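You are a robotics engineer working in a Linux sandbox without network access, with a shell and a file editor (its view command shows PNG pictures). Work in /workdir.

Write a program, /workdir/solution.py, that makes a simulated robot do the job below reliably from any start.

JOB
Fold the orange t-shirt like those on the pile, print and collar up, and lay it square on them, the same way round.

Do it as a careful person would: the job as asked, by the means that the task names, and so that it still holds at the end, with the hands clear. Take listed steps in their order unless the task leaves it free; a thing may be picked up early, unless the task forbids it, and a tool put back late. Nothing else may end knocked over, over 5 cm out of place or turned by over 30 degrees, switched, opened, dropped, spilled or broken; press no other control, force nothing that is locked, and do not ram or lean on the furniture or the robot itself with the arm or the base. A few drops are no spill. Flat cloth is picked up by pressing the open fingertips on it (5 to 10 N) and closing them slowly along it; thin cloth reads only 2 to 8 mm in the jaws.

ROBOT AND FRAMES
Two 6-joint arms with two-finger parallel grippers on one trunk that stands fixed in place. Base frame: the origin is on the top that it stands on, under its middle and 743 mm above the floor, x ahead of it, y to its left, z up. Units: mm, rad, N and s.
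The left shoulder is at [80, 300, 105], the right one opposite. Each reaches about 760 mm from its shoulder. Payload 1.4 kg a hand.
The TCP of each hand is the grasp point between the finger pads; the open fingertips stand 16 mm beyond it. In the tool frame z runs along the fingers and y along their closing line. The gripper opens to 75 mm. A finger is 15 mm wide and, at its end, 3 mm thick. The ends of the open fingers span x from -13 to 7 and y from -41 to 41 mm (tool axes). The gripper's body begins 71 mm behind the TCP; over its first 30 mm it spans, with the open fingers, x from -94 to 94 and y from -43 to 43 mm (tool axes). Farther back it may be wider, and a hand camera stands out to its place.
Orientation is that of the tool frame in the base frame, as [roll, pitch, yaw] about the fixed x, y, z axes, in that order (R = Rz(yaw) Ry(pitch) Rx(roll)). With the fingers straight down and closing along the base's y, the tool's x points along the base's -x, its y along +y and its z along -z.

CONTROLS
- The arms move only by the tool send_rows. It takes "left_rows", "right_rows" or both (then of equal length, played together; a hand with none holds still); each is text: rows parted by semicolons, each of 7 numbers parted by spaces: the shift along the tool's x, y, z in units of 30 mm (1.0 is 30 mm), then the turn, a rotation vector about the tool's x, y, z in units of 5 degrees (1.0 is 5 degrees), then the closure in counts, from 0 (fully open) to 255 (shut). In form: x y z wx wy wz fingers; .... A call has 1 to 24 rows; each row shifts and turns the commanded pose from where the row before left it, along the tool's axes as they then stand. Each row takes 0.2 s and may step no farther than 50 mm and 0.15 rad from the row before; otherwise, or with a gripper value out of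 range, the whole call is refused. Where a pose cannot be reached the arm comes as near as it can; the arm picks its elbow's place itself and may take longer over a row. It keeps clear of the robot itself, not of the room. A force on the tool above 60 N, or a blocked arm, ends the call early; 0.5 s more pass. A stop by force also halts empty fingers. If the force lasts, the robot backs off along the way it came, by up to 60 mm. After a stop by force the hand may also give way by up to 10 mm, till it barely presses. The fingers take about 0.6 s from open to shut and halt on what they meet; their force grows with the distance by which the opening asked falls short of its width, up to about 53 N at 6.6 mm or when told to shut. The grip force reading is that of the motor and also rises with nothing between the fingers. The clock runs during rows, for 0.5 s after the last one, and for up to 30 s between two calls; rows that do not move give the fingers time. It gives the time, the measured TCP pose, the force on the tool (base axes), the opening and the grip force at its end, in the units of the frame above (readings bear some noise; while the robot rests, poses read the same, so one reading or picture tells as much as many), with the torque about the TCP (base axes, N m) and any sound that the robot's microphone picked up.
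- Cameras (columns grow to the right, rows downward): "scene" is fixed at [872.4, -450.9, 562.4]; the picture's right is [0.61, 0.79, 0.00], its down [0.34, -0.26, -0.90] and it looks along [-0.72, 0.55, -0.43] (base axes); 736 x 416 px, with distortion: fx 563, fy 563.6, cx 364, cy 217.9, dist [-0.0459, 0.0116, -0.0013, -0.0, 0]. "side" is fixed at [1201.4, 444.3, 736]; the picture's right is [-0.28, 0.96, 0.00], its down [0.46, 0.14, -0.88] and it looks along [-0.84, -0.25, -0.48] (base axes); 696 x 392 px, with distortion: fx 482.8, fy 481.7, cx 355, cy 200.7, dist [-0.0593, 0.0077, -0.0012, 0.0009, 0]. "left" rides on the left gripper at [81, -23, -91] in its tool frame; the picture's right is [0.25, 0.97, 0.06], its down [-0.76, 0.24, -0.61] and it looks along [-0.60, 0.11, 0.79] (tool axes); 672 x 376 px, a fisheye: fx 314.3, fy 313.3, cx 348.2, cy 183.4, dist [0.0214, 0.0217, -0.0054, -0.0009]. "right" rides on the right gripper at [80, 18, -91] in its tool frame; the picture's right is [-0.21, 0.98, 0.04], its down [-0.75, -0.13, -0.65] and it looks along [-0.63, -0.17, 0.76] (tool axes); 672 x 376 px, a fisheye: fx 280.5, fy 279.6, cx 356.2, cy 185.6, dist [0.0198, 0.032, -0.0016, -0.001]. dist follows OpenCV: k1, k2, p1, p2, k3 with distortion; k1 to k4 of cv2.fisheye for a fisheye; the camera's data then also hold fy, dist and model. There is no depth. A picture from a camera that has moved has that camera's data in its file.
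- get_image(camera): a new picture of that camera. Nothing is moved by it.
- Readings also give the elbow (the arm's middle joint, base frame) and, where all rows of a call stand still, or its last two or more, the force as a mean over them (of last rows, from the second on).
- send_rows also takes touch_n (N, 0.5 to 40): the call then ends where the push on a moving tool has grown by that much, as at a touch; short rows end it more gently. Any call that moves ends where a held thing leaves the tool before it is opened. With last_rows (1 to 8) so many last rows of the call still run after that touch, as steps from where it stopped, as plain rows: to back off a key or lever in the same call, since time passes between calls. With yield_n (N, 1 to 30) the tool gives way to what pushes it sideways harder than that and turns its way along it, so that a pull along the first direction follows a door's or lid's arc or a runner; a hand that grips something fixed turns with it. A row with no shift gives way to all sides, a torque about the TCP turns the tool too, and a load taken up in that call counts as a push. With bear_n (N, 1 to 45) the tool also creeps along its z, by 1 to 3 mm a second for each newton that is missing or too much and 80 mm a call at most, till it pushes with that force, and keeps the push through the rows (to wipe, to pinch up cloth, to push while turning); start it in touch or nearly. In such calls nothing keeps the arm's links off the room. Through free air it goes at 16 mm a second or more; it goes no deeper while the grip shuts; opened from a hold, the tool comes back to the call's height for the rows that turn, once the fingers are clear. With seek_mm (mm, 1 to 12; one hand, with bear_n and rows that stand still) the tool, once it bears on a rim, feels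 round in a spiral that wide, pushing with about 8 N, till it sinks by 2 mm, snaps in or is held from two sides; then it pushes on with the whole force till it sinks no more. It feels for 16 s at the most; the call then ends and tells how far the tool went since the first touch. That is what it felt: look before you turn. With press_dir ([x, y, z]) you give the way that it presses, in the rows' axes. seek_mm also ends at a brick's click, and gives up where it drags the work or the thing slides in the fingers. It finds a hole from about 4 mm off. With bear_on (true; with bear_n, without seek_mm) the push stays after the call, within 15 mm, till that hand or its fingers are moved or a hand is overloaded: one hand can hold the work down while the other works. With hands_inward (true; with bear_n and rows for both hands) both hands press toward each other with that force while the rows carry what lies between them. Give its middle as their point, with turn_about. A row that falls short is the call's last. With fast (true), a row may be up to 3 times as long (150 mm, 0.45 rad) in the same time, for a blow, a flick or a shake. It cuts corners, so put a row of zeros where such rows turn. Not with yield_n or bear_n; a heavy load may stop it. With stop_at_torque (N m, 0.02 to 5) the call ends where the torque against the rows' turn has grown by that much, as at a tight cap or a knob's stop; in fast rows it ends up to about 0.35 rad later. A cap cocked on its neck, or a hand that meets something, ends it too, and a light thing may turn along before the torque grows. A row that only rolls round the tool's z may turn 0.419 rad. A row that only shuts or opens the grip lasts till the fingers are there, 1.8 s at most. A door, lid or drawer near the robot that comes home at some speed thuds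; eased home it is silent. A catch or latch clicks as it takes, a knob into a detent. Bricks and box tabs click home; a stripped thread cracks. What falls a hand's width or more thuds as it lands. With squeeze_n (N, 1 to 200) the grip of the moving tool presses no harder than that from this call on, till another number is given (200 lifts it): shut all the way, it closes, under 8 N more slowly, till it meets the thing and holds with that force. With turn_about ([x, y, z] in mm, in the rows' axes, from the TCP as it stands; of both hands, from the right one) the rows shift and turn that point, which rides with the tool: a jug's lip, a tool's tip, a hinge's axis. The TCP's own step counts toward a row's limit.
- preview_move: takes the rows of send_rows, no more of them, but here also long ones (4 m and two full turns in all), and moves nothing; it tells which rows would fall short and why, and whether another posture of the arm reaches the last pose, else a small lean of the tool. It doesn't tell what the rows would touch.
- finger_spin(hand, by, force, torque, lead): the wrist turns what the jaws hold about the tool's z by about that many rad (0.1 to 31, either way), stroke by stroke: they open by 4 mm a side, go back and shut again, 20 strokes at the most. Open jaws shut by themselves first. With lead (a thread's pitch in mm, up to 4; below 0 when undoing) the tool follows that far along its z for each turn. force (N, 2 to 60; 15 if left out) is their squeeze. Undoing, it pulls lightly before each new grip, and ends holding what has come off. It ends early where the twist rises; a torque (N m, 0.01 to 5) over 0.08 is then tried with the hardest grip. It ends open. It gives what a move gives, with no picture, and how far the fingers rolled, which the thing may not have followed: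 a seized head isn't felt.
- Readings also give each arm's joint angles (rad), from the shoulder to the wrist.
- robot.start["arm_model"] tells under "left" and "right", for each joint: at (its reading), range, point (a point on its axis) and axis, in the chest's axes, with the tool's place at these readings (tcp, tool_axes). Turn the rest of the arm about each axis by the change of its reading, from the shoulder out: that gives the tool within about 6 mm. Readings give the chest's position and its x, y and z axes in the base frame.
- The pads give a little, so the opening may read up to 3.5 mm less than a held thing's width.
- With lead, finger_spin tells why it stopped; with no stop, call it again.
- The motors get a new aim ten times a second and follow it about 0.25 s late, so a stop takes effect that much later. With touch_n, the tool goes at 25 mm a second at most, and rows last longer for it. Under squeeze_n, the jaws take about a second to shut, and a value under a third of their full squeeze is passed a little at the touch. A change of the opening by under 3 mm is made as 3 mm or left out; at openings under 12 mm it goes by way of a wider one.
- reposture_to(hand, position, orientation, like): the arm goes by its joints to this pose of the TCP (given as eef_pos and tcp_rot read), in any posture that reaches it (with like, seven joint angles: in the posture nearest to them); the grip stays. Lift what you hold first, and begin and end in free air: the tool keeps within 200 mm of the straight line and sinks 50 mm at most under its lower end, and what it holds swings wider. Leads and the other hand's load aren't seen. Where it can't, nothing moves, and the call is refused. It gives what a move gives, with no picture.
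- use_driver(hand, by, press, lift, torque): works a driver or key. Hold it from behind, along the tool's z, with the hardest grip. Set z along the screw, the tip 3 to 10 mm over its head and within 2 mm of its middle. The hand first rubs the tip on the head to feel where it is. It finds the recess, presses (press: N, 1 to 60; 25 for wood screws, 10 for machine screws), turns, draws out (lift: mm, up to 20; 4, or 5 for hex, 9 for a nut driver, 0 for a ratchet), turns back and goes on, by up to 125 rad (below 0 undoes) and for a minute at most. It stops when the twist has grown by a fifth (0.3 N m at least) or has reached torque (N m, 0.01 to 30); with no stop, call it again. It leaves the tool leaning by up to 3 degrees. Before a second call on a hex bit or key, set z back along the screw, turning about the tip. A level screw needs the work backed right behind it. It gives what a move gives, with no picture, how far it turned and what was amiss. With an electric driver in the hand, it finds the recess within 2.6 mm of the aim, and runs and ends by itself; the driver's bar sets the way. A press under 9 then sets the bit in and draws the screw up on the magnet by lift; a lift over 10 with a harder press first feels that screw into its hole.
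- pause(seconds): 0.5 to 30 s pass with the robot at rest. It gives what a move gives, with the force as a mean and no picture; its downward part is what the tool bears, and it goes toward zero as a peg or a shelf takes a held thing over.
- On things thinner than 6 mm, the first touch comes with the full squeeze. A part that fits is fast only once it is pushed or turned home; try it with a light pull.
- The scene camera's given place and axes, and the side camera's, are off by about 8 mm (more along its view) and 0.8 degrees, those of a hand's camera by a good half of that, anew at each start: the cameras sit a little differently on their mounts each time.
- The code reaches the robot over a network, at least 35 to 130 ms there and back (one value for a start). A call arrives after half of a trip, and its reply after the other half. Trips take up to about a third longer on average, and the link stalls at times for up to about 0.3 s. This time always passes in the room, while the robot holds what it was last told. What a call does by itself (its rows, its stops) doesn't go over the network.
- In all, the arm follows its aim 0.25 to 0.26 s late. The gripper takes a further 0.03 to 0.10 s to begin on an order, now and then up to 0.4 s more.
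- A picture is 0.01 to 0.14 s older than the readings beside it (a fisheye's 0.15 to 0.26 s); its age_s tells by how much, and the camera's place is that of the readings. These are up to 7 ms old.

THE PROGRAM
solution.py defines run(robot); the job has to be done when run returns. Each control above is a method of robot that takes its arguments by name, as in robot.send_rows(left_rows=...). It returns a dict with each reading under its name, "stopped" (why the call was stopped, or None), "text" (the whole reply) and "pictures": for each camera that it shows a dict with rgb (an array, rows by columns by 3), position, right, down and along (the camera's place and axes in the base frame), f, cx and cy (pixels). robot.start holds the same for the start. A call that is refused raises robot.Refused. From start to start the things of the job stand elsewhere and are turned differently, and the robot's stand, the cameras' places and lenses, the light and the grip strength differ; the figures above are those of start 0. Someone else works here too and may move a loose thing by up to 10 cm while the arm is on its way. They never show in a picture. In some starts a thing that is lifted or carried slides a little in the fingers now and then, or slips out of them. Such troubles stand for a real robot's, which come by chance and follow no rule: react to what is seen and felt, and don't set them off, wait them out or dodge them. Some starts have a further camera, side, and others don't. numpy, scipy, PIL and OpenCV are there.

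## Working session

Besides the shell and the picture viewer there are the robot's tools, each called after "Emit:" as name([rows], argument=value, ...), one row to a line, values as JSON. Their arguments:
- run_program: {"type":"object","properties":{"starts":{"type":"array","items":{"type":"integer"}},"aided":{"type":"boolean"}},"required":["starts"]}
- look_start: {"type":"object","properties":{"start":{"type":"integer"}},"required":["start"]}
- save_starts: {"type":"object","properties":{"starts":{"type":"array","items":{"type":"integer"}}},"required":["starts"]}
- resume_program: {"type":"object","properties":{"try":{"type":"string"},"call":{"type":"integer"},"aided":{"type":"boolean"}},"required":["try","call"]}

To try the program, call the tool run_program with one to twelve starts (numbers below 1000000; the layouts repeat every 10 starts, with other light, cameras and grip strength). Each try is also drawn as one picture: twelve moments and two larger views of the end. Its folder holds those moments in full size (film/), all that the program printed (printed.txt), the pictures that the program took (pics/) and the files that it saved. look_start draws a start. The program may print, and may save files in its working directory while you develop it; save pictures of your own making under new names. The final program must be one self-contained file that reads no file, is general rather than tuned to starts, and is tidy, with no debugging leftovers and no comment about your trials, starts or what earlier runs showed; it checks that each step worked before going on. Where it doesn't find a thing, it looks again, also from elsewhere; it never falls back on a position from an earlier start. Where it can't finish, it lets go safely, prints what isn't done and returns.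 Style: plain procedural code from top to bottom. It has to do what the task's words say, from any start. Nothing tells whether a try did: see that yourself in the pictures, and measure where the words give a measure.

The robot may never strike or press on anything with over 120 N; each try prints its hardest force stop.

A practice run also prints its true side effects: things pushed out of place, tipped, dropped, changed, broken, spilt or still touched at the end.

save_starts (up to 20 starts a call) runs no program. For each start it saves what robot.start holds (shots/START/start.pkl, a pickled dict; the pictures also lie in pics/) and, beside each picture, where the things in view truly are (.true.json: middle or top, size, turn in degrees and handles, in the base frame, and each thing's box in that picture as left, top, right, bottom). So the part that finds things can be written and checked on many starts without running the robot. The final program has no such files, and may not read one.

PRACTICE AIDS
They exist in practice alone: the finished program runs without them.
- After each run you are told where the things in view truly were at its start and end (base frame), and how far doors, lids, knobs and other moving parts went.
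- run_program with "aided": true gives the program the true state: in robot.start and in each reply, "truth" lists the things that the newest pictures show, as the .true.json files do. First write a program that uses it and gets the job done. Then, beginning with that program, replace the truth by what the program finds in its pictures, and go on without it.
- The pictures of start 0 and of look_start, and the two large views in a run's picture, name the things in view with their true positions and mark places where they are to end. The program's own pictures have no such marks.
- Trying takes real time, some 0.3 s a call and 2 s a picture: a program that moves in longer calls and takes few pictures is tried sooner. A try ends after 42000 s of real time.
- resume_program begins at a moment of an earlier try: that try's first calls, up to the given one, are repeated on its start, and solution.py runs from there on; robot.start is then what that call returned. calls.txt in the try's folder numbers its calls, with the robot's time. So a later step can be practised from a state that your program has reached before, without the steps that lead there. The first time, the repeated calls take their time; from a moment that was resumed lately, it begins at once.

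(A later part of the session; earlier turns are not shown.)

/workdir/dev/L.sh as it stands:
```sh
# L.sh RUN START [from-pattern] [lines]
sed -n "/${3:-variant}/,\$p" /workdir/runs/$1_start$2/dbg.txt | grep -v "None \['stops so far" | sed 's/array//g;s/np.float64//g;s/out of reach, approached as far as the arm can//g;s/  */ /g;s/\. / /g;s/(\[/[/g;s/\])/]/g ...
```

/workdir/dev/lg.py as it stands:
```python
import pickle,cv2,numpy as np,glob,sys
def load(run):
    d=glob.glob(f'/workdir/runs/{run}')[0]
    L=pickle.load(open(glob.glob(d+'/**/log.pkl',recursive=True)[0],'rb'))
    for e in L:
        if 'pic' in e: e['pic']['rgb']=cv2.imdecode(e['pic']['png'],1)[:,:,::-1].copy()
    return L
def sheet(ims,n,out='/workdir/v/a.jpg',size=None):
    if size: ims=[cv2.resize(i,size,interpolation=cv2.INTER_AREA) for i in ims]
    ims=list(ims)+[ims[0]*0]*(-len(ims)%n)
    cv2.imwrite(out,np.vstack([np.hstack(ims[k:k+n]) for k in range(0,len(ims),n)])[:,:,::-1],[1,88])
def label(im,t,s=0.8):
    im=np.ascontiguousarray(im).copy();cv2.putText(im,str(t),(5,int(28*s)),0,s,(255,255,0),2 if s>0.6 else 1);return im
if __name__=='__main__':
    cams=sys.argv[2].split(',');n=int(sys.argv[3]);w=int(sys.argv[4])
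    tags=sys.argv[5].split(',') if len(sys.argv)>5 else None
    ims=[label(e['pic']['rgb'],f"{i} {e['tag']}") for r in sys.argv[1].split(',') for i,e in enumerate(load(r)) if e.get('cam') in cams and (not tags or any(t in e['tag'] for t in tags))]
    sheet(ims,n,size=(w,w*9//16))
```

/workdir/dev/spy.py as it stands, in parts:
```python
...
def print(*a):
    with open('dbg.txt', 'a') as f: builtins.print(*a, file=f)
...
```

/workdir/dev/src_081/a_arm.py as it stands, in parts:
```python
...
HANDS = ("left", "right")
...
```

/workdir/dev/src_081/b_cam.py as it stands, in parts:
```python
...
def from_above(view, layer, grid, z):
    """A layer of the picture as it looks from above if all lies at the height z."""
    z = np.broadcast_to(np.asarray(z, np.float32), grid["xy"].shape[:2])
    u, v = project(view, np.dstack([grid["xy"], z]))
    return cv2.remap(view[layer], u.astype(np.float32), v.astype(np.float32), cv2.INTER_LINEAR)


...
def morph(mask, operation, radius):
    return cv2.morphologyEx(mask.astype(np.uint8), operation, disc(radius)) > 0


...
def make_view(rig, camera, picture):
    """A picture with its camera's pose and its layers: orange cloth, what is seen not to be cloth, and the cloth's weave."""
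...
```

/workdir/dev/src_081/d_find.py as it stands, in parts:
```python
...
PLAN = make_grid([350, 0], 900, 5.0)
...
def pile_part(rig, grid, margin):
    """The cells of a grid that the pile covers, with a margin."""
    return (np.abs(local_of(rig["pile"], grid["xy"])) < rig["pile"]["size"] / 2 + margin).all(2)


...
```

View /workdir/v/a.jpg

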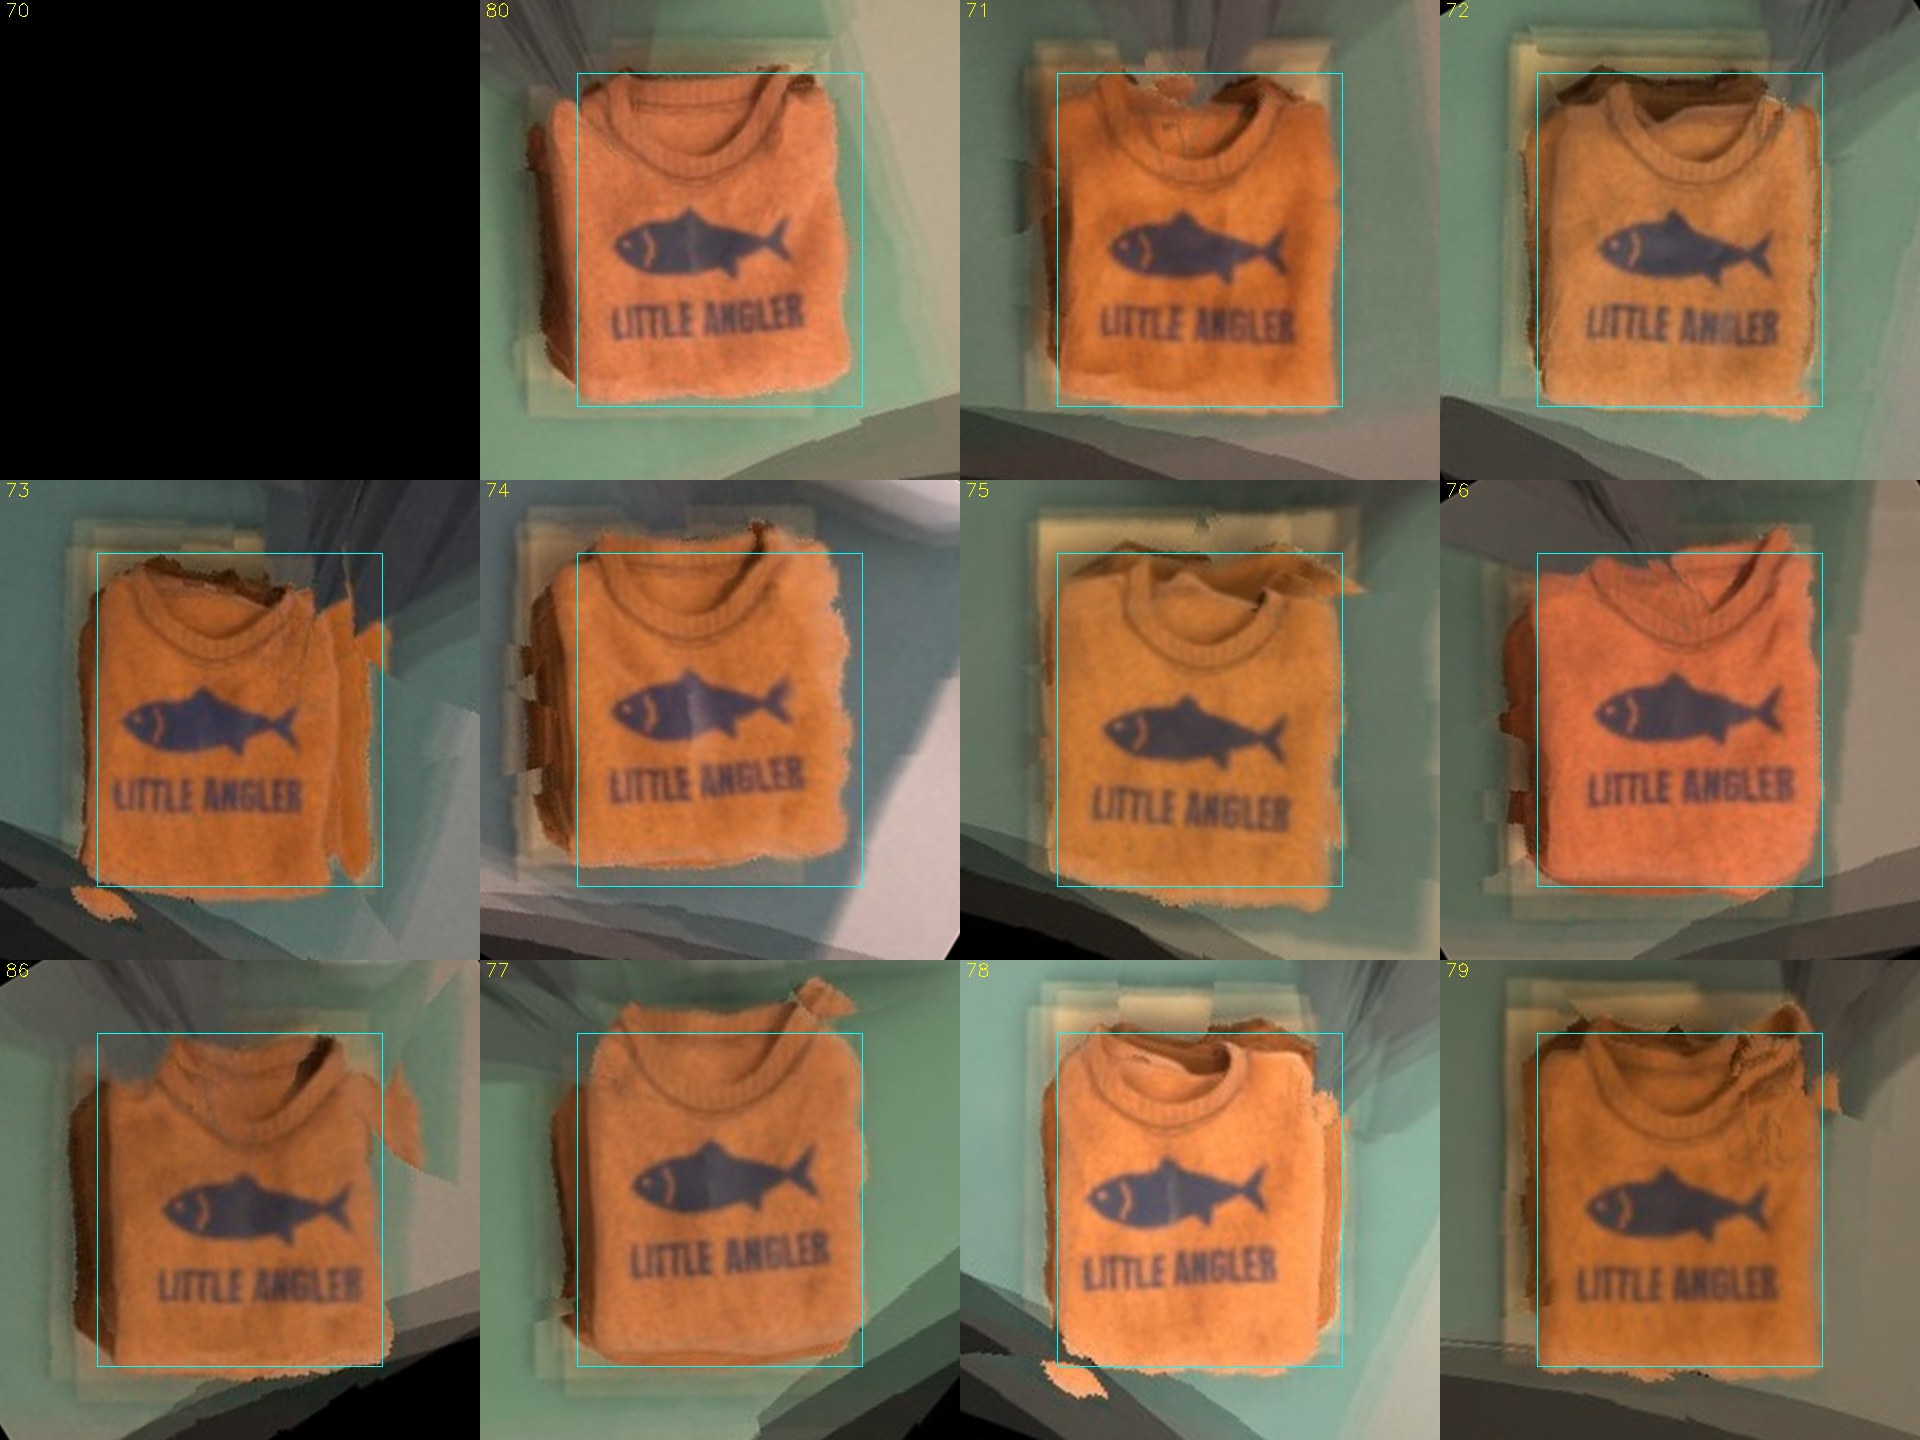

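```bash
cd /workdir/dev; cp -r ../src src_081; W=200 sh L.sh 081 70 "CHECKPOINT packet" 70
```

```text
CHECKPOINT packet 389
== pile seen call 407 clock 500.6 real 2247
 (668,202) 103 scale 1.0 size [199.39 186.18] top 51.86 print 5346.0
== flat seen call 419 clock 512.9 real 2260
 (438,70) 27 scale 1.0 size [192.82 159.52] top 32.06 print 4374.0
best place 0.9 (258,-9) 37 scal
best place 1.2 (358,50) 117 sca
hold {'hand': 'left', 'flip': 0, 'skew': (0.5000000000000001), 'steep': 0.15, 'hang': (126.12131128208115), 'ahead': (18.677581553054885), 'at': [29.71, -1.92]}
best place 0.9 (258,-9) 37 scal
choose 574.8 limit 1.2 None
choose 0.0 limit 3.0 [(0.0)], {'left': ([439., 70.], [1., 0., 0.], [ 0., 0., -1.])})
slide 12
== slid seen call 442 clock 543.8 real 2454
 (258,-6) 43 scale 1.0 size [188.72 157.3 ] top 30.28 print 4378.5
best place 0.3 (258,-6) 43 scal
choose 0.3 limit 1.6 [(0.3)], {'left': ([309., 97.], [ 0.1 , 0.31, -0.95], [-0.29, -0.9 , -0.32]), 'right': ([211., -50.], [-0.69, 0.73, 0 ], [ 0.28, 0.27, -0.92])})
CHECKPOINT scoop 446
== scooped call 454 clock 561.5 real 2670
 left [279.1 11.6 24.4] off [-1.8 -1 -1 ] q [-0.39 0.5 2.11 0.25 1.3 -0.26] F [-0.5, 0.4, -0.3] w 7.9
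 scooped [[251.0, -8.0, 17.0], 53.0), [663.0, 204.0, 18.0], 28.0), [667.0, 202.0, 38.0], 48.0)]
== above call 466 clock 573.9 real 2922
 left [283.2 14.1 233.9] off [ 2.2 1.5 -2.4] q [-0.4 0.2 1.51 1.16 1.16 -0.21] F [2.7, 0.9, 0.2] w 7.6
== laid call 468 clock 581.3 real 3045
 left [312.3 102.5 110.3] off [-5.8 -1 -1.6] q [-0.13 0.42 1.72 1.28 1.17 0.42] F [-1.3, -0.2, -1.3] w 60.1
== pile seen call 486 clock 599.0 real 3064
 (667,202) 103 scale 1.0 size [201.32 183.32] top 50.27 print 5285.25
== flat seen call 498 clock 612.7 real 3078
 (267,11) 41 scale 1.0 size [193.43 156.82] top 29.17 print 4983.75
best place 0.1 (267,11) 41 scal
best place 1.3 (387,91) 131 sca
hold {'hand': 'left', 'flip': 0, 'skew': (0.6), 'steep': 0.3, 'hang': (130.70475586541357), 'ahead': (20.101137964186613), 'at': [33.99, -2.26]}
best place 0.1 (267,11) 41 scal
choose 0.1 limit 0.4 [(0.1)], {'left': ([317., 119.], [ 0.08, 0.31, -0.95], [-0.23, -0.92, -0.32]), 'right': ([217., -32.], [-0.66, 0.75, 0 ], [ 0.29, 0.26, -0.92])})
CHECKPOINT scoop 502
== scooped call 510 clock 637.1 real 3243
 left [294.3 32.3 24.1] off [-0.2 -0.2 -1.2] q [-0.32 0.5 2.12 0.28 1.3 -0.22] F [0.3, -0.2, 0.7] w 7.3
 scooped [[258.0, 6.0, 15.0], 50.0), [663.0, 204.0, 18.0], 28.0), [667.0, 202.0, 38.0], 48.0)]
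== above call 522 clock 649.6 real 3402
 left [297.2 31.9 237.3] off [ 2.7 -0.6 -3.5] q [-0.37 0.14 1.49 1.17 1.03 -0.18] F [0.8, -0.1, -0.2] w 6.9
== laid call 524 clock 656.7 real 3470
 left [321.5 122.6 105.3] off [-3.3 -0.5 -4.6] q [-0.09 0.3 1.8 1.14 1.07 0.34] F [0.3, -0.7, -0.8] w 60.3
== pile seen call 542 clock 674.8 real 3487
 (669,203) 103 scale 1.0 size [200.61 186.5 ] top 49.75 print 5395.5
== flat seen call 554 clock 686.8 real 3498
 (275,17) 42 scale 1.0 size [195.25 161.32] top 29.69 print 4947.75
best place 0.2 (275,17) 42 scal
best place 1.3 (395,97) 132 sca
hold {'hand': 'left', 'flip': 0, 'skew': (0.5000000000000001), 'steep': 0.15, 'hang': (128.54885577743664), 'ahead': (18.677581553054885), 'at': [30.93, -1.92]}
best place 0.2 (275,17) 42 scal
choose 0.2 limit 0.5 [(0.2)], {'left': ([328., 121.], [ 0.1 , 0.31, -0.95], [-0.3 , -0.9 , -0.32]), 'right': ([226., -29.], [-0.68, 0.73, 0 ], [ 0.29, 0.26, -0.92])})
CHECKPOINT scoop 558
== scooped call 566 clock 711.0 real 3632
 left [299.9 35.9 24 ] off [ 0.4 -1 -1.4] q [-0.31 0.59 1.95 0.6 1.31 0.04] F [-0.7, -0.9, -0.4] w 7.5
 scooped [[268.0, 17.0, 16.0], 49.0), [663.0, 204.0, 18.0], 28.0), [667.0, 202.0, 38.0], 48.0)]
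== above call 578 clock 723.4 real 3782
 left [303.1 38 236 ] off [ 3.5 1.1 -2.7] q [-0.32 0.29 1.37 1.38 1.17 0 ] F [-1.6, -0.1, -1.7] w 7.3
== laid call 580 clock 730.8 real 3855
 left [336.7 125.2 106 ] off [-0.6 -2.4 -6 ] q [-0.07 0.55 1.56 1.45 1.14 0.58] F [-0.4, 0.3, -0.7] w 59.8
== pile seen call 598 clock 748.4 real 3873
 (669,202) 103 scale 1.0 size [201.72 187.72] top 49.89 print 5357.25
== flat seen call 610 clock 760.7 real 3886
 (286,29) 40 scale 1.0 size [198.12 162.45] top 30.28 print 5064.75
best place 0.6 (266,9) 40 scale
best place 1.1 (366,49) 120 sca
hold {'hand': 'left', 'flip': 0, 'skew': (0.5000000000000001), 'steep': 0.15, 'hang': (131.42283631879076), 'ahead': (18.677581553054885), 'at': [32.36, -1.92]}
best place 0.6 (266,9) 40 scale
choose 5.8 limit 0.9 None
choose 0.0 limit 3.0 [(0.0)], {'left': ([287., 30.], [1., 0., 0.], [ 0., 0., -1.])})
slide 12
== slid seen call 633 clock 789.4 real 3999
```

```bash
cd /workdir/dev; W=260 sh L.sh 081 74 "CHECKPOINT packet" 40 | grep -v "^best\|^choose"; cat off.py | head -60
```

```text
CHECKPOINT packet 264
== pile seen call 282 clock 387.2 real 1814
 (664,-140) 122 scale 1.0 size [203 180.61] top 50.1 print 5175.0
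== flat seen call 294 clock 400.2 real 1827
 (196,71) 150 scale 1.0 size [194.44 163.37] top 29.7 print 4842.0
hold {'hand': 'right', 'flip': 0, 'skew': (0.6), 'steep': 0.15, 'hang': (131.71515605541776), 'ahead': (20.101137964186613), 'at': [34.49, -2.26]}
slide 12
== slid seen call 317 clock 432.0 real 2014
 (360,167) -176 scale 1.0 size [193.36 161.32] top 27.54 print 4659.75
slide 12
== slid seen call 344 clock 457.4 real 2170
 (344,180) -176 scale 1.0 size [193.47 161.79] top 27.06 print 4682.25
slide 12
== slid seen call 367 clock 485.1 real 2349
 (341,178) -122 scale 1.0 size [194.18 163.64] top 27.45 print 4563.0
CHECKPOINT scoop 371
NOTE 378 send_rows None ['left hand : row 12 (row 12: the arm would meet the other arm; short by 30.0 mm and 0.105 rad)']
== scooped call 382 clock 507.7 real 2571
 right [325.5 65.5 114.9] off [-1.5 -0.5 -3.1] q [ 0.7 0.07 2.4 -0.43 -0.82 -2 ] F [0.5, -0.3, -0.2] w 74.5
 scooped [[355.0, 188.0, 10.0], 33.0), [671.0, -139.0, 38.0], 48.0), [666.0, -138.0, 19.0], 28.0)]
== pile seen call 403 clock 526.5 real 2592
 (664,-137) 121 scale 1.0 size [198.56 183.64] top 49.72 print 5330.25
== flat seen call 415 clock 539.4 real 2605
 (340,187) -125 scale 1.0 size [191.77 165.4 ] top 30.04 print 5064.75
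hold {'hand': 'right', 'flip': 0, 'skew': (0.8000000000000002), 'steep': 0.3, 'hang': (138.82447591356828), 'ahead': (23.233596178410313), 'at': [42.94, -2.87]}
import sys,time,glob
from lg import load,sheet,label
for f in sorted(glob.glob('/workdir/src/*.py')): exec(compile(open(f).read(),f,'exec'))
np.set_printoptions(precision=2,suppress=True,linewidth=200)
def blank():
    return dict(flaws={'left':np.zeros(45),'right':np.zeros(45),'scene':np.zeros(6),'side':np.zeros(6)},mount={},orange={},ties=[],table=-5.,fixed={},first={h:np.array([0,.45,1.33,1.38,0,0]) for h in HANDS},joints={h:PARKED.copy() for h in HANDS})
def truths(L):
    return {t['name']:t for e in L for t in sorted(e.get('truth') or [],key=lambda t:t['centre'][2])}
def views_of(rig,L):
    V=[]
    for e in L:
        if 'pic' in e:
            rig['reply']=e['reply'];V.append(make_view(rig,e['cam'],e['pic']));V[-1]['tag']=e['tag'];V[-1]['truth']=truths([e])
    return V
def px(grid,p): return tuple(((np.array(p[:2])-grid['corner'])/grid['step']).round().astype(int)[::-1].tolist())
def up(im): return np.ascontiguousarray(im[::-1,::-1])
import pickle
def calibrated(s):
    L=load(f'007_start{s}');rig,plays=pickle.load(open(f'/tmp/cal{s}.pkl','rb'));rig.update({k:blank()[k] for k in ('fixed','first','joints')});V=views_of(rig,L)
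    for v,p in zip(V,plays): v['play']=p;place_view(rig,v)
    return rig,V,truths(L)
```

```bash
cd /workdir/dev; sed -n 1,140p ../src/b_cam.py; sed -n 455,468p ../runs/081_start70/calls.txt | cut -c1-120; cat lg.py; cat t35.py | head -8
```

```text
# ---------------------------------------------------------------- cameras

# The shut fingers in a hand camera's picture: along and across them from their tips, in focal lengths.
FINGER_SIDE = np.array([[-0.04, 0.03], [0.42, 0.34], [0.5, 0.36], [0.5, 0.5], [1.2, 0.5]])
SHUT_FINGERS = np.r_[FINGER_SIDE, FINGER_SIDE[::-1] * [1, -1]]


def project(view, points):
    """Pixels of points in the base frame; far outside the picture where the camera cannot see them."""
    lens = view["lens"]
    k = [float(c) for c in lens["dist"]]
    seen = (points - view["place"].astype(points.dtype)) @ view["axes"].astype(points.dtype)
    a, b, depth = seen[..., 0], seen[..., 1], seen[..., 2]
    if lens.get("model") == "fisheye":
        r = np.sqrt(a * a + b * b) + 1e-6
        angle = np.arctan2(r, depth)
        t = angle * angle
        scale = angle * (1 + t * (k[0] + t * (k[1] + t * (k[2] + t * k[3])))) / r
        x, y, valid = a * scale, b * scale, angle < 1.35
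    else:
        a, b = a / np.maximum(depth, 1.0), b / np.maximum(depth, 1.0)
        t = np.minimum(a * a + b * b, 2.0)
        scale = 1 + t * (k[0] + t * (k[1] + t * k[4]))
        x = a * scale + 2 * k[2] * a * b + k[3] * (t + 2 * a * a)
        y = b * scale + k[2] * (t + 2 * b * b) + 2 * k[3] * a * b
        valid = (depth > 1) & (t < 1.5)
    return np.where(valid, lens["f"] * x + lens["cx"], -99), np.where(valid, lens["fy"] * y + lens["cy"], -99)


def make_grid(centre, half, step):
    """A square of places on the table; its rows run along x and its columns along y."""
    ticks = np.arange(-half, half + step / 2, step)
    xy = np.stack(np.meshgrid(centre[0] + ticks, centre[1] + ticks, indexing="ij"), -1)
    return {"xy": xy.astype(np.float32), "step": step, "corner": xy[0, 0]}


def sample(grid, layer, xy, outside=0.0):
    cells = (np.asarray(xy, float) - grid["corner"]) / grid["step"]
    return ndimage.map_coordinates(np.asarray(layer, np.float32), cells.reshape(-1, 2).T, order=1, cval=outside).reshape(cells.shape[:-1])


def from_above(view, layer, grid, z):
    """A layer of the picture as it looks from above if all lies at the height z."""
    z = np.broadcast_to(np.asarray(z, np.float32), grid["xy"].shape[:2])
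    u, v = project(view, np.dstack([grid["xy"], z]))
    return cv2.remap(view[layer], u.astype(np.float32), v.astype(np.float32), cv2.INTER_LINEAR)


def blur(layer, sigma):
    return cv2.GaussianBlur(np.asarray(layer, np.float32), (0, 0), sigma)


def disc(radius):
    return cv2.getStructuringElement(cv2.MORPH_ELLIPSE, (2 * int(radius) + 1,) * 2)


def morph(mask, operation, radius):
    return cv2.morphologyEx(mask.astype(np.uint8), operation, disc(radius)) > 0


def tones(rgb):
    """How red, how yellow and how bright each pixel is."""
    soft = np.log(blur(rgb, 0.8) + 8)
    return soft[..., 0] - soft[..., 1], soft[..., 1] - soft[..., 2], soft[..., 1]


def hidden_part(view, joints):
    """The pixels that the robot itself may cover."""
    hidden = (view["rgb"].max(2) < 12).astype(np.uint8)
    balls = [MAST_BALLS] + [arm_balls(hand, q)[:FROM_WRIST.start if hand == view["camera"] else None] for hand, q in joints.items()]
    for ball in np.vstack(balls):
        ray = unit(ball[:3] - view["place"])
        across = unit(np.cross(ray, view["axes"][:, 1]))
        rim = ball[:3] + (max(ball[3], 25) + 12) * heading(np.arange(12) * np.pi / 6).T @ [across, np.cross(ray, across)]
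        pixels = np.column_stack(project(view, rim))
        pixels = pixels[pixels[:, 0] != -99]
        if len(pixels) > 2:
            cv2.fillConvexPoly(hidden, cv2.convexHull(pixels.astype(np.int32)), 1)
    if view["camera"] in HANDS:
        p, R = forward(view["camera"], joints[view["camera"]])
        given = {"lens": view["lens"], "place": view["given"][0], "axes": view["given"][1]}
        tips, root = np.column_stack(project(given, p + np.array([TIP, [0, 0, -70]]) @ R.T))
        along = unit(root - tips) * view["lens"]["f"]
        cv2.fillPoly(hidden, [(tips + SHUT_FINGERS @ [along, left_of(along)]).astype(np.int32)], 1)
    return morph(hidden, cv2.MORPH_DILATE, 4)


def make_view(rig, camera, picture):
    """A picture with its camera's pose and its layers: orange cloth, what is seen not to be cloth, and the cloth's weave."""
    rgb = np.asarray(picture["rgb"])
    lens = {"fy": picture["f"], "dist": np.zeros(5), **{k: picture[k] for k in ("f", "fy", "cx", "cy", "dist", "model") if k in picture}}
    place, axes = np.array(picture["position"], float), np.column_stack([picture["right"], picture["down"], picture["along"]])
    view = {"camera": camera, "lens": lens, "rgb": rgb, "given": (place, axes), "play": np.zeros(6)}
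    joints = {hand: read_joints(rig["reply"], hand) for hand in HANDS}
    if camera in HANDS:
        p, R = read_pose(rig["reply"], camera)
        rig["mount"].setdefault(camera, (R.T @ (place - p), R.T @ axes))
        view["joints"] = joints[camera]
    place_view(rig, view)
    redness, yellowness, _ = tones(rgb)
    orange = morph((redness > 0.34) & (yellowness > 0.18), cv2.MORPH_ERODE, 3)
    if orange.sum() > rig["orange"].get(camera, (0, 300))[1]:
        rig["orange"][camera] = np.percentile(redness[orange], 60), orange.sum()
    view["orange"] = typical = rig["orange"].get(camera, (0.55, 0))[0]
    cloth = morph((redness > typical - 0.15) & (yellowness > 0.1), cv2.MORPH_OPEN, 1)
    cloth |= morph(cloth, cv2.MORPH_DILATE, 1) & (redness > typical - 0.33)
    hidden = hidden_part(view, joints)
    whole = cloth | ndimage.binary_fill_holes(morph(cloth, cv2.MORPH_CLOSE, 3)) & ~hidden
    inner = morph(whole, cv2.MORPH_ERODE, 1).astype(np.float32)
    shade = np.log(rgb[..., 0] + 20.0 + rgb[..., 1]).astype(np.float32)
    view["weave"] = (shade - blur(shade * inner, 4) / (blur(inner, 4) + 1e-6)) * inner
    view["cloth"], view["bare"] = whole.astype(np.float32), (~whole & ~hidden).astype(np.float32)
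    return view


def take_view(rig, camera):
    return make_view(rig, camera, rig["robot"].get_image(camera=camera)["pictures"][camera])


def camera_pose(rig, hand, q):
    flaws = rig["flaws"][hand]
    p, R = forward(hand, q, flaws)
    place, axes = rig["mount"][hand]
    return p + R @ (place + flaws[39:42]), R @ turn(flaws[42:45]) @ axes


def place_view(rig, view):
    """Sets the view's pose from all that is known of the flaws of its arm or mount."""
    if view["camera"] in HANDS:
        view["place"], view["axes"] = camera_pose(rig, view["camera"], view["joints"] + view["play"])
    else:
        flaws = rig["flaws"][view["camera"]]
        view["place"], view["axes"] = view["given"][0] + flaws[:3], turn(flaws[3:]) @ view["given"][1]


# ---------------------------------------------------------------- calibration on the cloth's weave

ARM_SPREAD = np.r_[np.c_[np.array([3.0, 1, 1, 1, 1, 0.7])[:, None] * np.ones(3),
455 561.5 s get_image
456 561.6 s get_image
457 561.6 s get_image
458 562.6 s send_rows
459 564.4 s send_rows
460 569.0 s send_rows
461 569.0 s get_image
462 569.1 s get_image
463 573.9 s send_rows
464 574.0 s get_image
465 574.0 s get_image
466 574.1 s get_image
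467 578.9 s send_rows
468 581.3 s send_rows
import pickle,cv2,numpy as np,glob,sys
def load(run):
    d=glob.glob(f'/workdir/runs/{run}')[0]
    L=pickle.load(open(glob.glob(d+'/**/log.pkl',recursive=True)[0],'rb'))
    for e in L:
        if 'pic' in e: e['pic']['rgb']=cv2.imdecode(e['pic']['png'],1)[:,:,::-1].copy()
    return L
def sheet(ims,n,out='/workdir/v/a.jpg',size=None):
    if size: ims=[cv2.resize(i,size,interpolation=cv2.INTER_AREA) for i in ims]
    ims=list(ims)+[ims[0]*0]*(-len(ims)%n)
    cv2.imwrite(out,np.vstack([np.hstack(ims[k:k+n]) for k in range(0,len(ims),n)])[:,:,::-1],[1,88])
def label(im,t,s=0.8):
    im=np.ascontiguousarray(im).copy();cv2.putText(im,str(t),(5,int(28*s)),0,s,(255,255,0),2 if s>0.6 else 1);return im
if __name__=='__main__':
    cams=sys.argv[2].split(',');n=int(sys.argv[3]);w=int(sys.argv[4])
    tags=sys.argv[5].split(',') if len(sys.argv)>5 else None
    ims=[label(e['pic']['rgb'],f"{i} {e['tag']}") for r in sys.argv[1].split(',') for i,e in enumerate(load(r)) if e.get('cam') in cams and (not tags or any(t in e['tag'] for t in tags))]
    sheet(ims,n,size=(w,w*9//16))
from off import *
def ck(run,tag):
    e=[e for e in load(run) if 'state' in e and e['tag']==tag][-1];e['state'].setdefault('slack',22);return e['state'],e['more']
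if __name__=='__main__':
  for s in (20,31,22,23,34,25,26,37,38,29):
    rig,m=ck(f'048_start{s}','strip');sh=m['shirt'];out=[s]
    for K['dip'],b in ((0.15,36),(0.05,42),(0,42),(-0.08,42)):
        t=time.time();c,g=best_place(rig,sh,lambda p:half_grips(rig,p,b,2));out+=['| %.1f'%c,pose_of(g).round(1),'%.0fs'%(time.time()-t)]
```

```bash
cd /workdir/dev; cat > t53.py <<'EOF'
from t35 import *
# the check for a moved pile while the packet is carried: pictures and areas
ims=[]
for run in sys.argv[1:]:
  for d in sorted(glob.glob(f'/workdir/runs/{run}*')):
    L=load(d.split('/')[-1])
    ks=[k for k,e in enumerate(L) if 'state' in e and e['tag']=='scoop']
    for k in ks[:1] if d.endswith('70') else ks[-1:]:
        rig=L[k]['state'];out=[]
        for before in rig['watched']:
            es=[e for e in L[k:] if e.get('cam')==before['camera'] and e['tag']=='scooped' and max(e['reply'][h+'_eef_pos'][2]*(2<e['reply'][h+'_gripper_width']<40) for h in HANDS)>150]
            if not es: continue
            e=es[0];rig['reply']=e['reply'];v=make_view(rig,e['cam'],e['pic'])
            views=before,v;h=rig['pile']['top'];part=pile_part(rig,PLAN,-10)
            cloth,bare=([from_above(view,layer,PLAN,rig['table']+h)>0.9 for view in views] for layer in ('cloth','bare'))
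            a=[morph(m&part,cv2.MORPH_OPEN,1).sum()*25 for m in (cloth[0]&bare[1],bare[0]&cloth[1],cloth[0],cloth[1])];out+=[before['camera'],list(map(int,a))]
            if a[0]+a[1]>1200:
                for w in views:
                    im=w['rgb'].copy();im[(w['cloth']>0)^morph(w['cloth']>0,cv2.MORPH_ERODE,1)]=(0,0,255);im[(w['cloth']+w['bare'])==0]//=2
                    ims.append(label(im,d[-2:]))
        print(d[-11:],out)
if ims: sheet(ims[:8],2,size=(736,416))
EOF
python t53.py 081 069
```

```text
081_start70 ['scene', [0, 3700, 23650, 28650], 'side', [0, 0, 27300, 25275]]
081_start71 ['scene', [0, 0, 0, 0], 'side', [0, 0, 25700, 26450]]
081_start72 ['scene', [0, 125, 2900, 2725], 'side', [0, 1725, 23500, 25250]]
081_start73 ['scene', [0, 0, 0, 0], 'side', [0, 0, 22175, 4775]]
081_start74 ['scene', [0, 0, 5525, 12750], 'side', [0, 0, 0, 0]]
081_start75 ['scene', [0, 0, 24075, 26825], 'side', [0, 125, 26150, 27250]]
081_start76 ['scene', [0, 0, 3225, 9150], 'side', [0, 950, 8350, 9675]]
081_start77 ['scene', [0, 0, 13075, 26725], 'side', [1200, 375, 22650, 22750]]
081_start78 ['scene', [0, 0, 0, 0], 'side', [0, 0, 25975, 26050]]
081_start79 ['scene', [0, 0, 19800, 19800], 'side', [0, 0, 4100, 2900]]
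081_start80 ['scene', [0, 0, 0, 0], 'side', [0, 0, 28825, 28450]]
081_start86 ['scene', [0, 0, 0, 0], 'side', [0, 1625, 7600, 9650]]
069_start50 ['scene', [0, 0, 28075, 12100], 'side', [0, 1525, 26475, 29475]]
069_start51 ['scene', [0, 125, 13325, 26450], 'side', [0, 0, 0, 0]]
069_start52 ['scene', [0, 0, 27875, 27900], 'side', [0, 0, 0, 0]]
069_start53 ['scene', [0, 0, 24300, 24275], 'side', [0, 0, 0, 0]]
069_start54 ['scene', [0, 0, 12350, 23625], 'side', [0, 0, 0, 0]]
069_start55 ['scene', [1300, 0, 24475, 22650], 'side', [0, 0, 25800, 25925]]
069_start57 ['scene', [0, 0, 2350, 9300], 'side', [0, 0, 0, 0]]
069_start58 ['scene', [700, 0, 26300, 25250], 'side', [0, 0, 26625, 26750]]
069_start59 ['scene', [0, 0, 0, 0], 'side', [0, 0, 26300, 26625]]
069_start60 ['scene', [0, 0, 0, 0], 'side', [0, 0, 27925, 12100]]
069_start65 ['scene', [0, 0, 25675, 26300], 'side', [500, 0, 17400, 13075]]
069_start66 ['scene', [0, 0, 0, 3475], 'side', [0, 125, 9025, 7975]]
```

View /workdir/v/a.jpg

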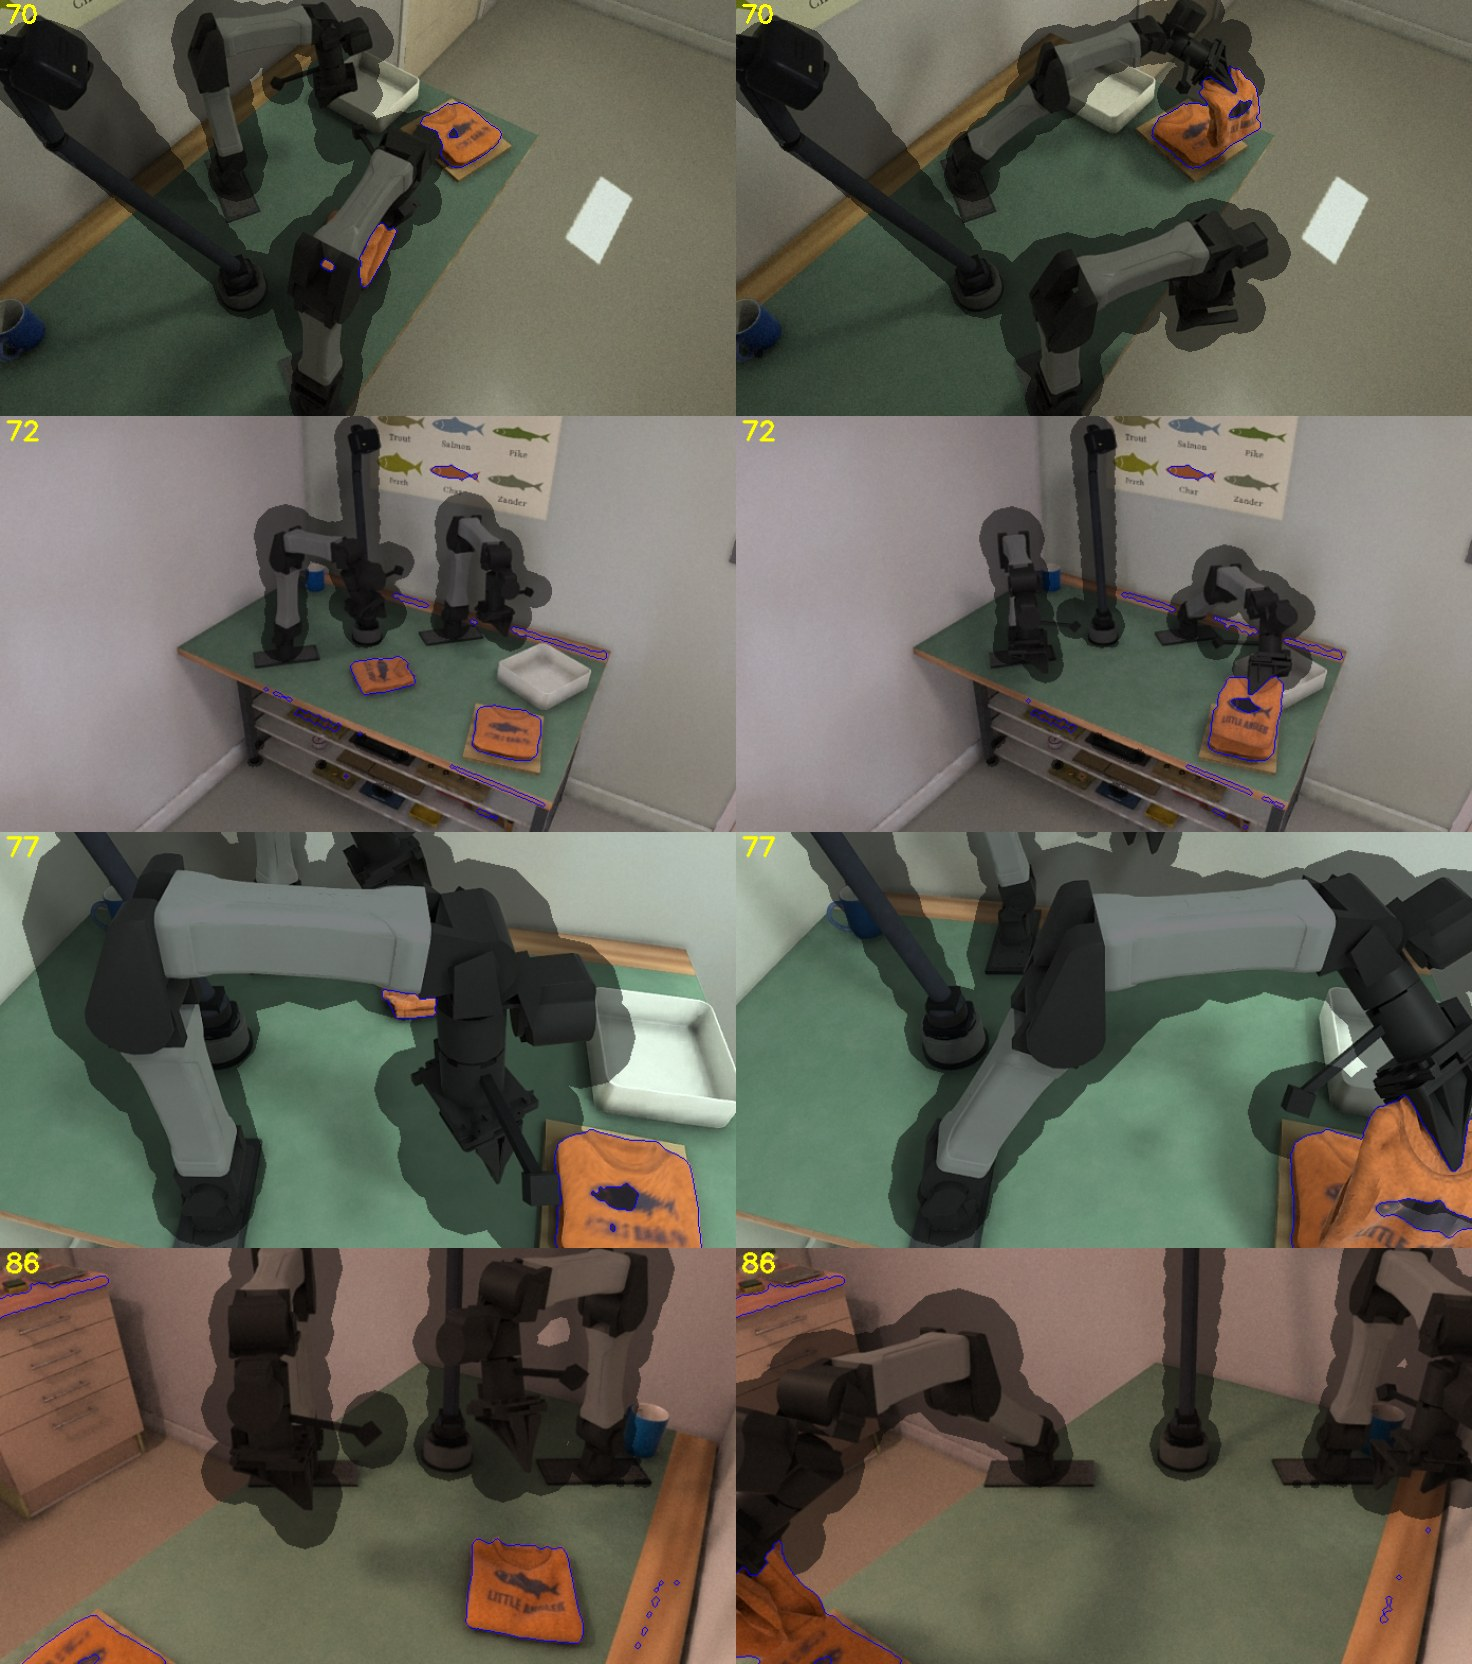

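```bash
cd /workdir/dev; cat seq.py | head -30; python seq.py 081_start75,081_start78,081_start72,081_start79 scooped:hand,above:hand,scooped:side 600 3
```

```text
import sys
from off import *
# seq.py RUN_startN,... tag:cam,... width : one row per run
w=int(sys.argv[3]);cols=[c.split(':') for c in sys.argv[2].split(',')];ims=[]
for r in sys.argv[1].split(','):
    if '_' not in r: r=glob.glob(f'/workdir/runs/{r}_*')[0].split('/')[-1]
    got={};last=None
    for e in load(r):
        for t in e.get('truth') or []:
            if t['name'].startswith('orange'): last=np.array(t['centre'],float)
        if 'pic' in e: got.setdefault((e['tag'],'hand' if e['cam'] in HANDS else e['cam']),(e,last))
    for k in cols:
        if tuple(k) not in got: ims.append(np.zeros((int(w*.8),w,3),'u1'));continue
        e,c=got[tuple(k)];p=e['pic'];im=p['rgb'];v={'lens':p,'place':np.array(p['position'],float),'axes':np.column_stack([p['right'],p['down'],p['along']])}
        u,vv=project(v,c[None]);rr=min(140*p['f']/np.linalg.norm(c-v['place']),260);s=w/2/rr
        ims.append(label(cv2.warpAffine(im,np.array([[s,0,w/2-s*u[0]],[0,s,w*.4-s*vv[0]]]),(w,int(w*.8)),flags=cv2.INTER_CUBIC),r.replace('_start',':')+' '+k[0],.5))
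sheet(ims,int(sys.argv[4]) if len(sys.argv)>4 else len(cols))
```

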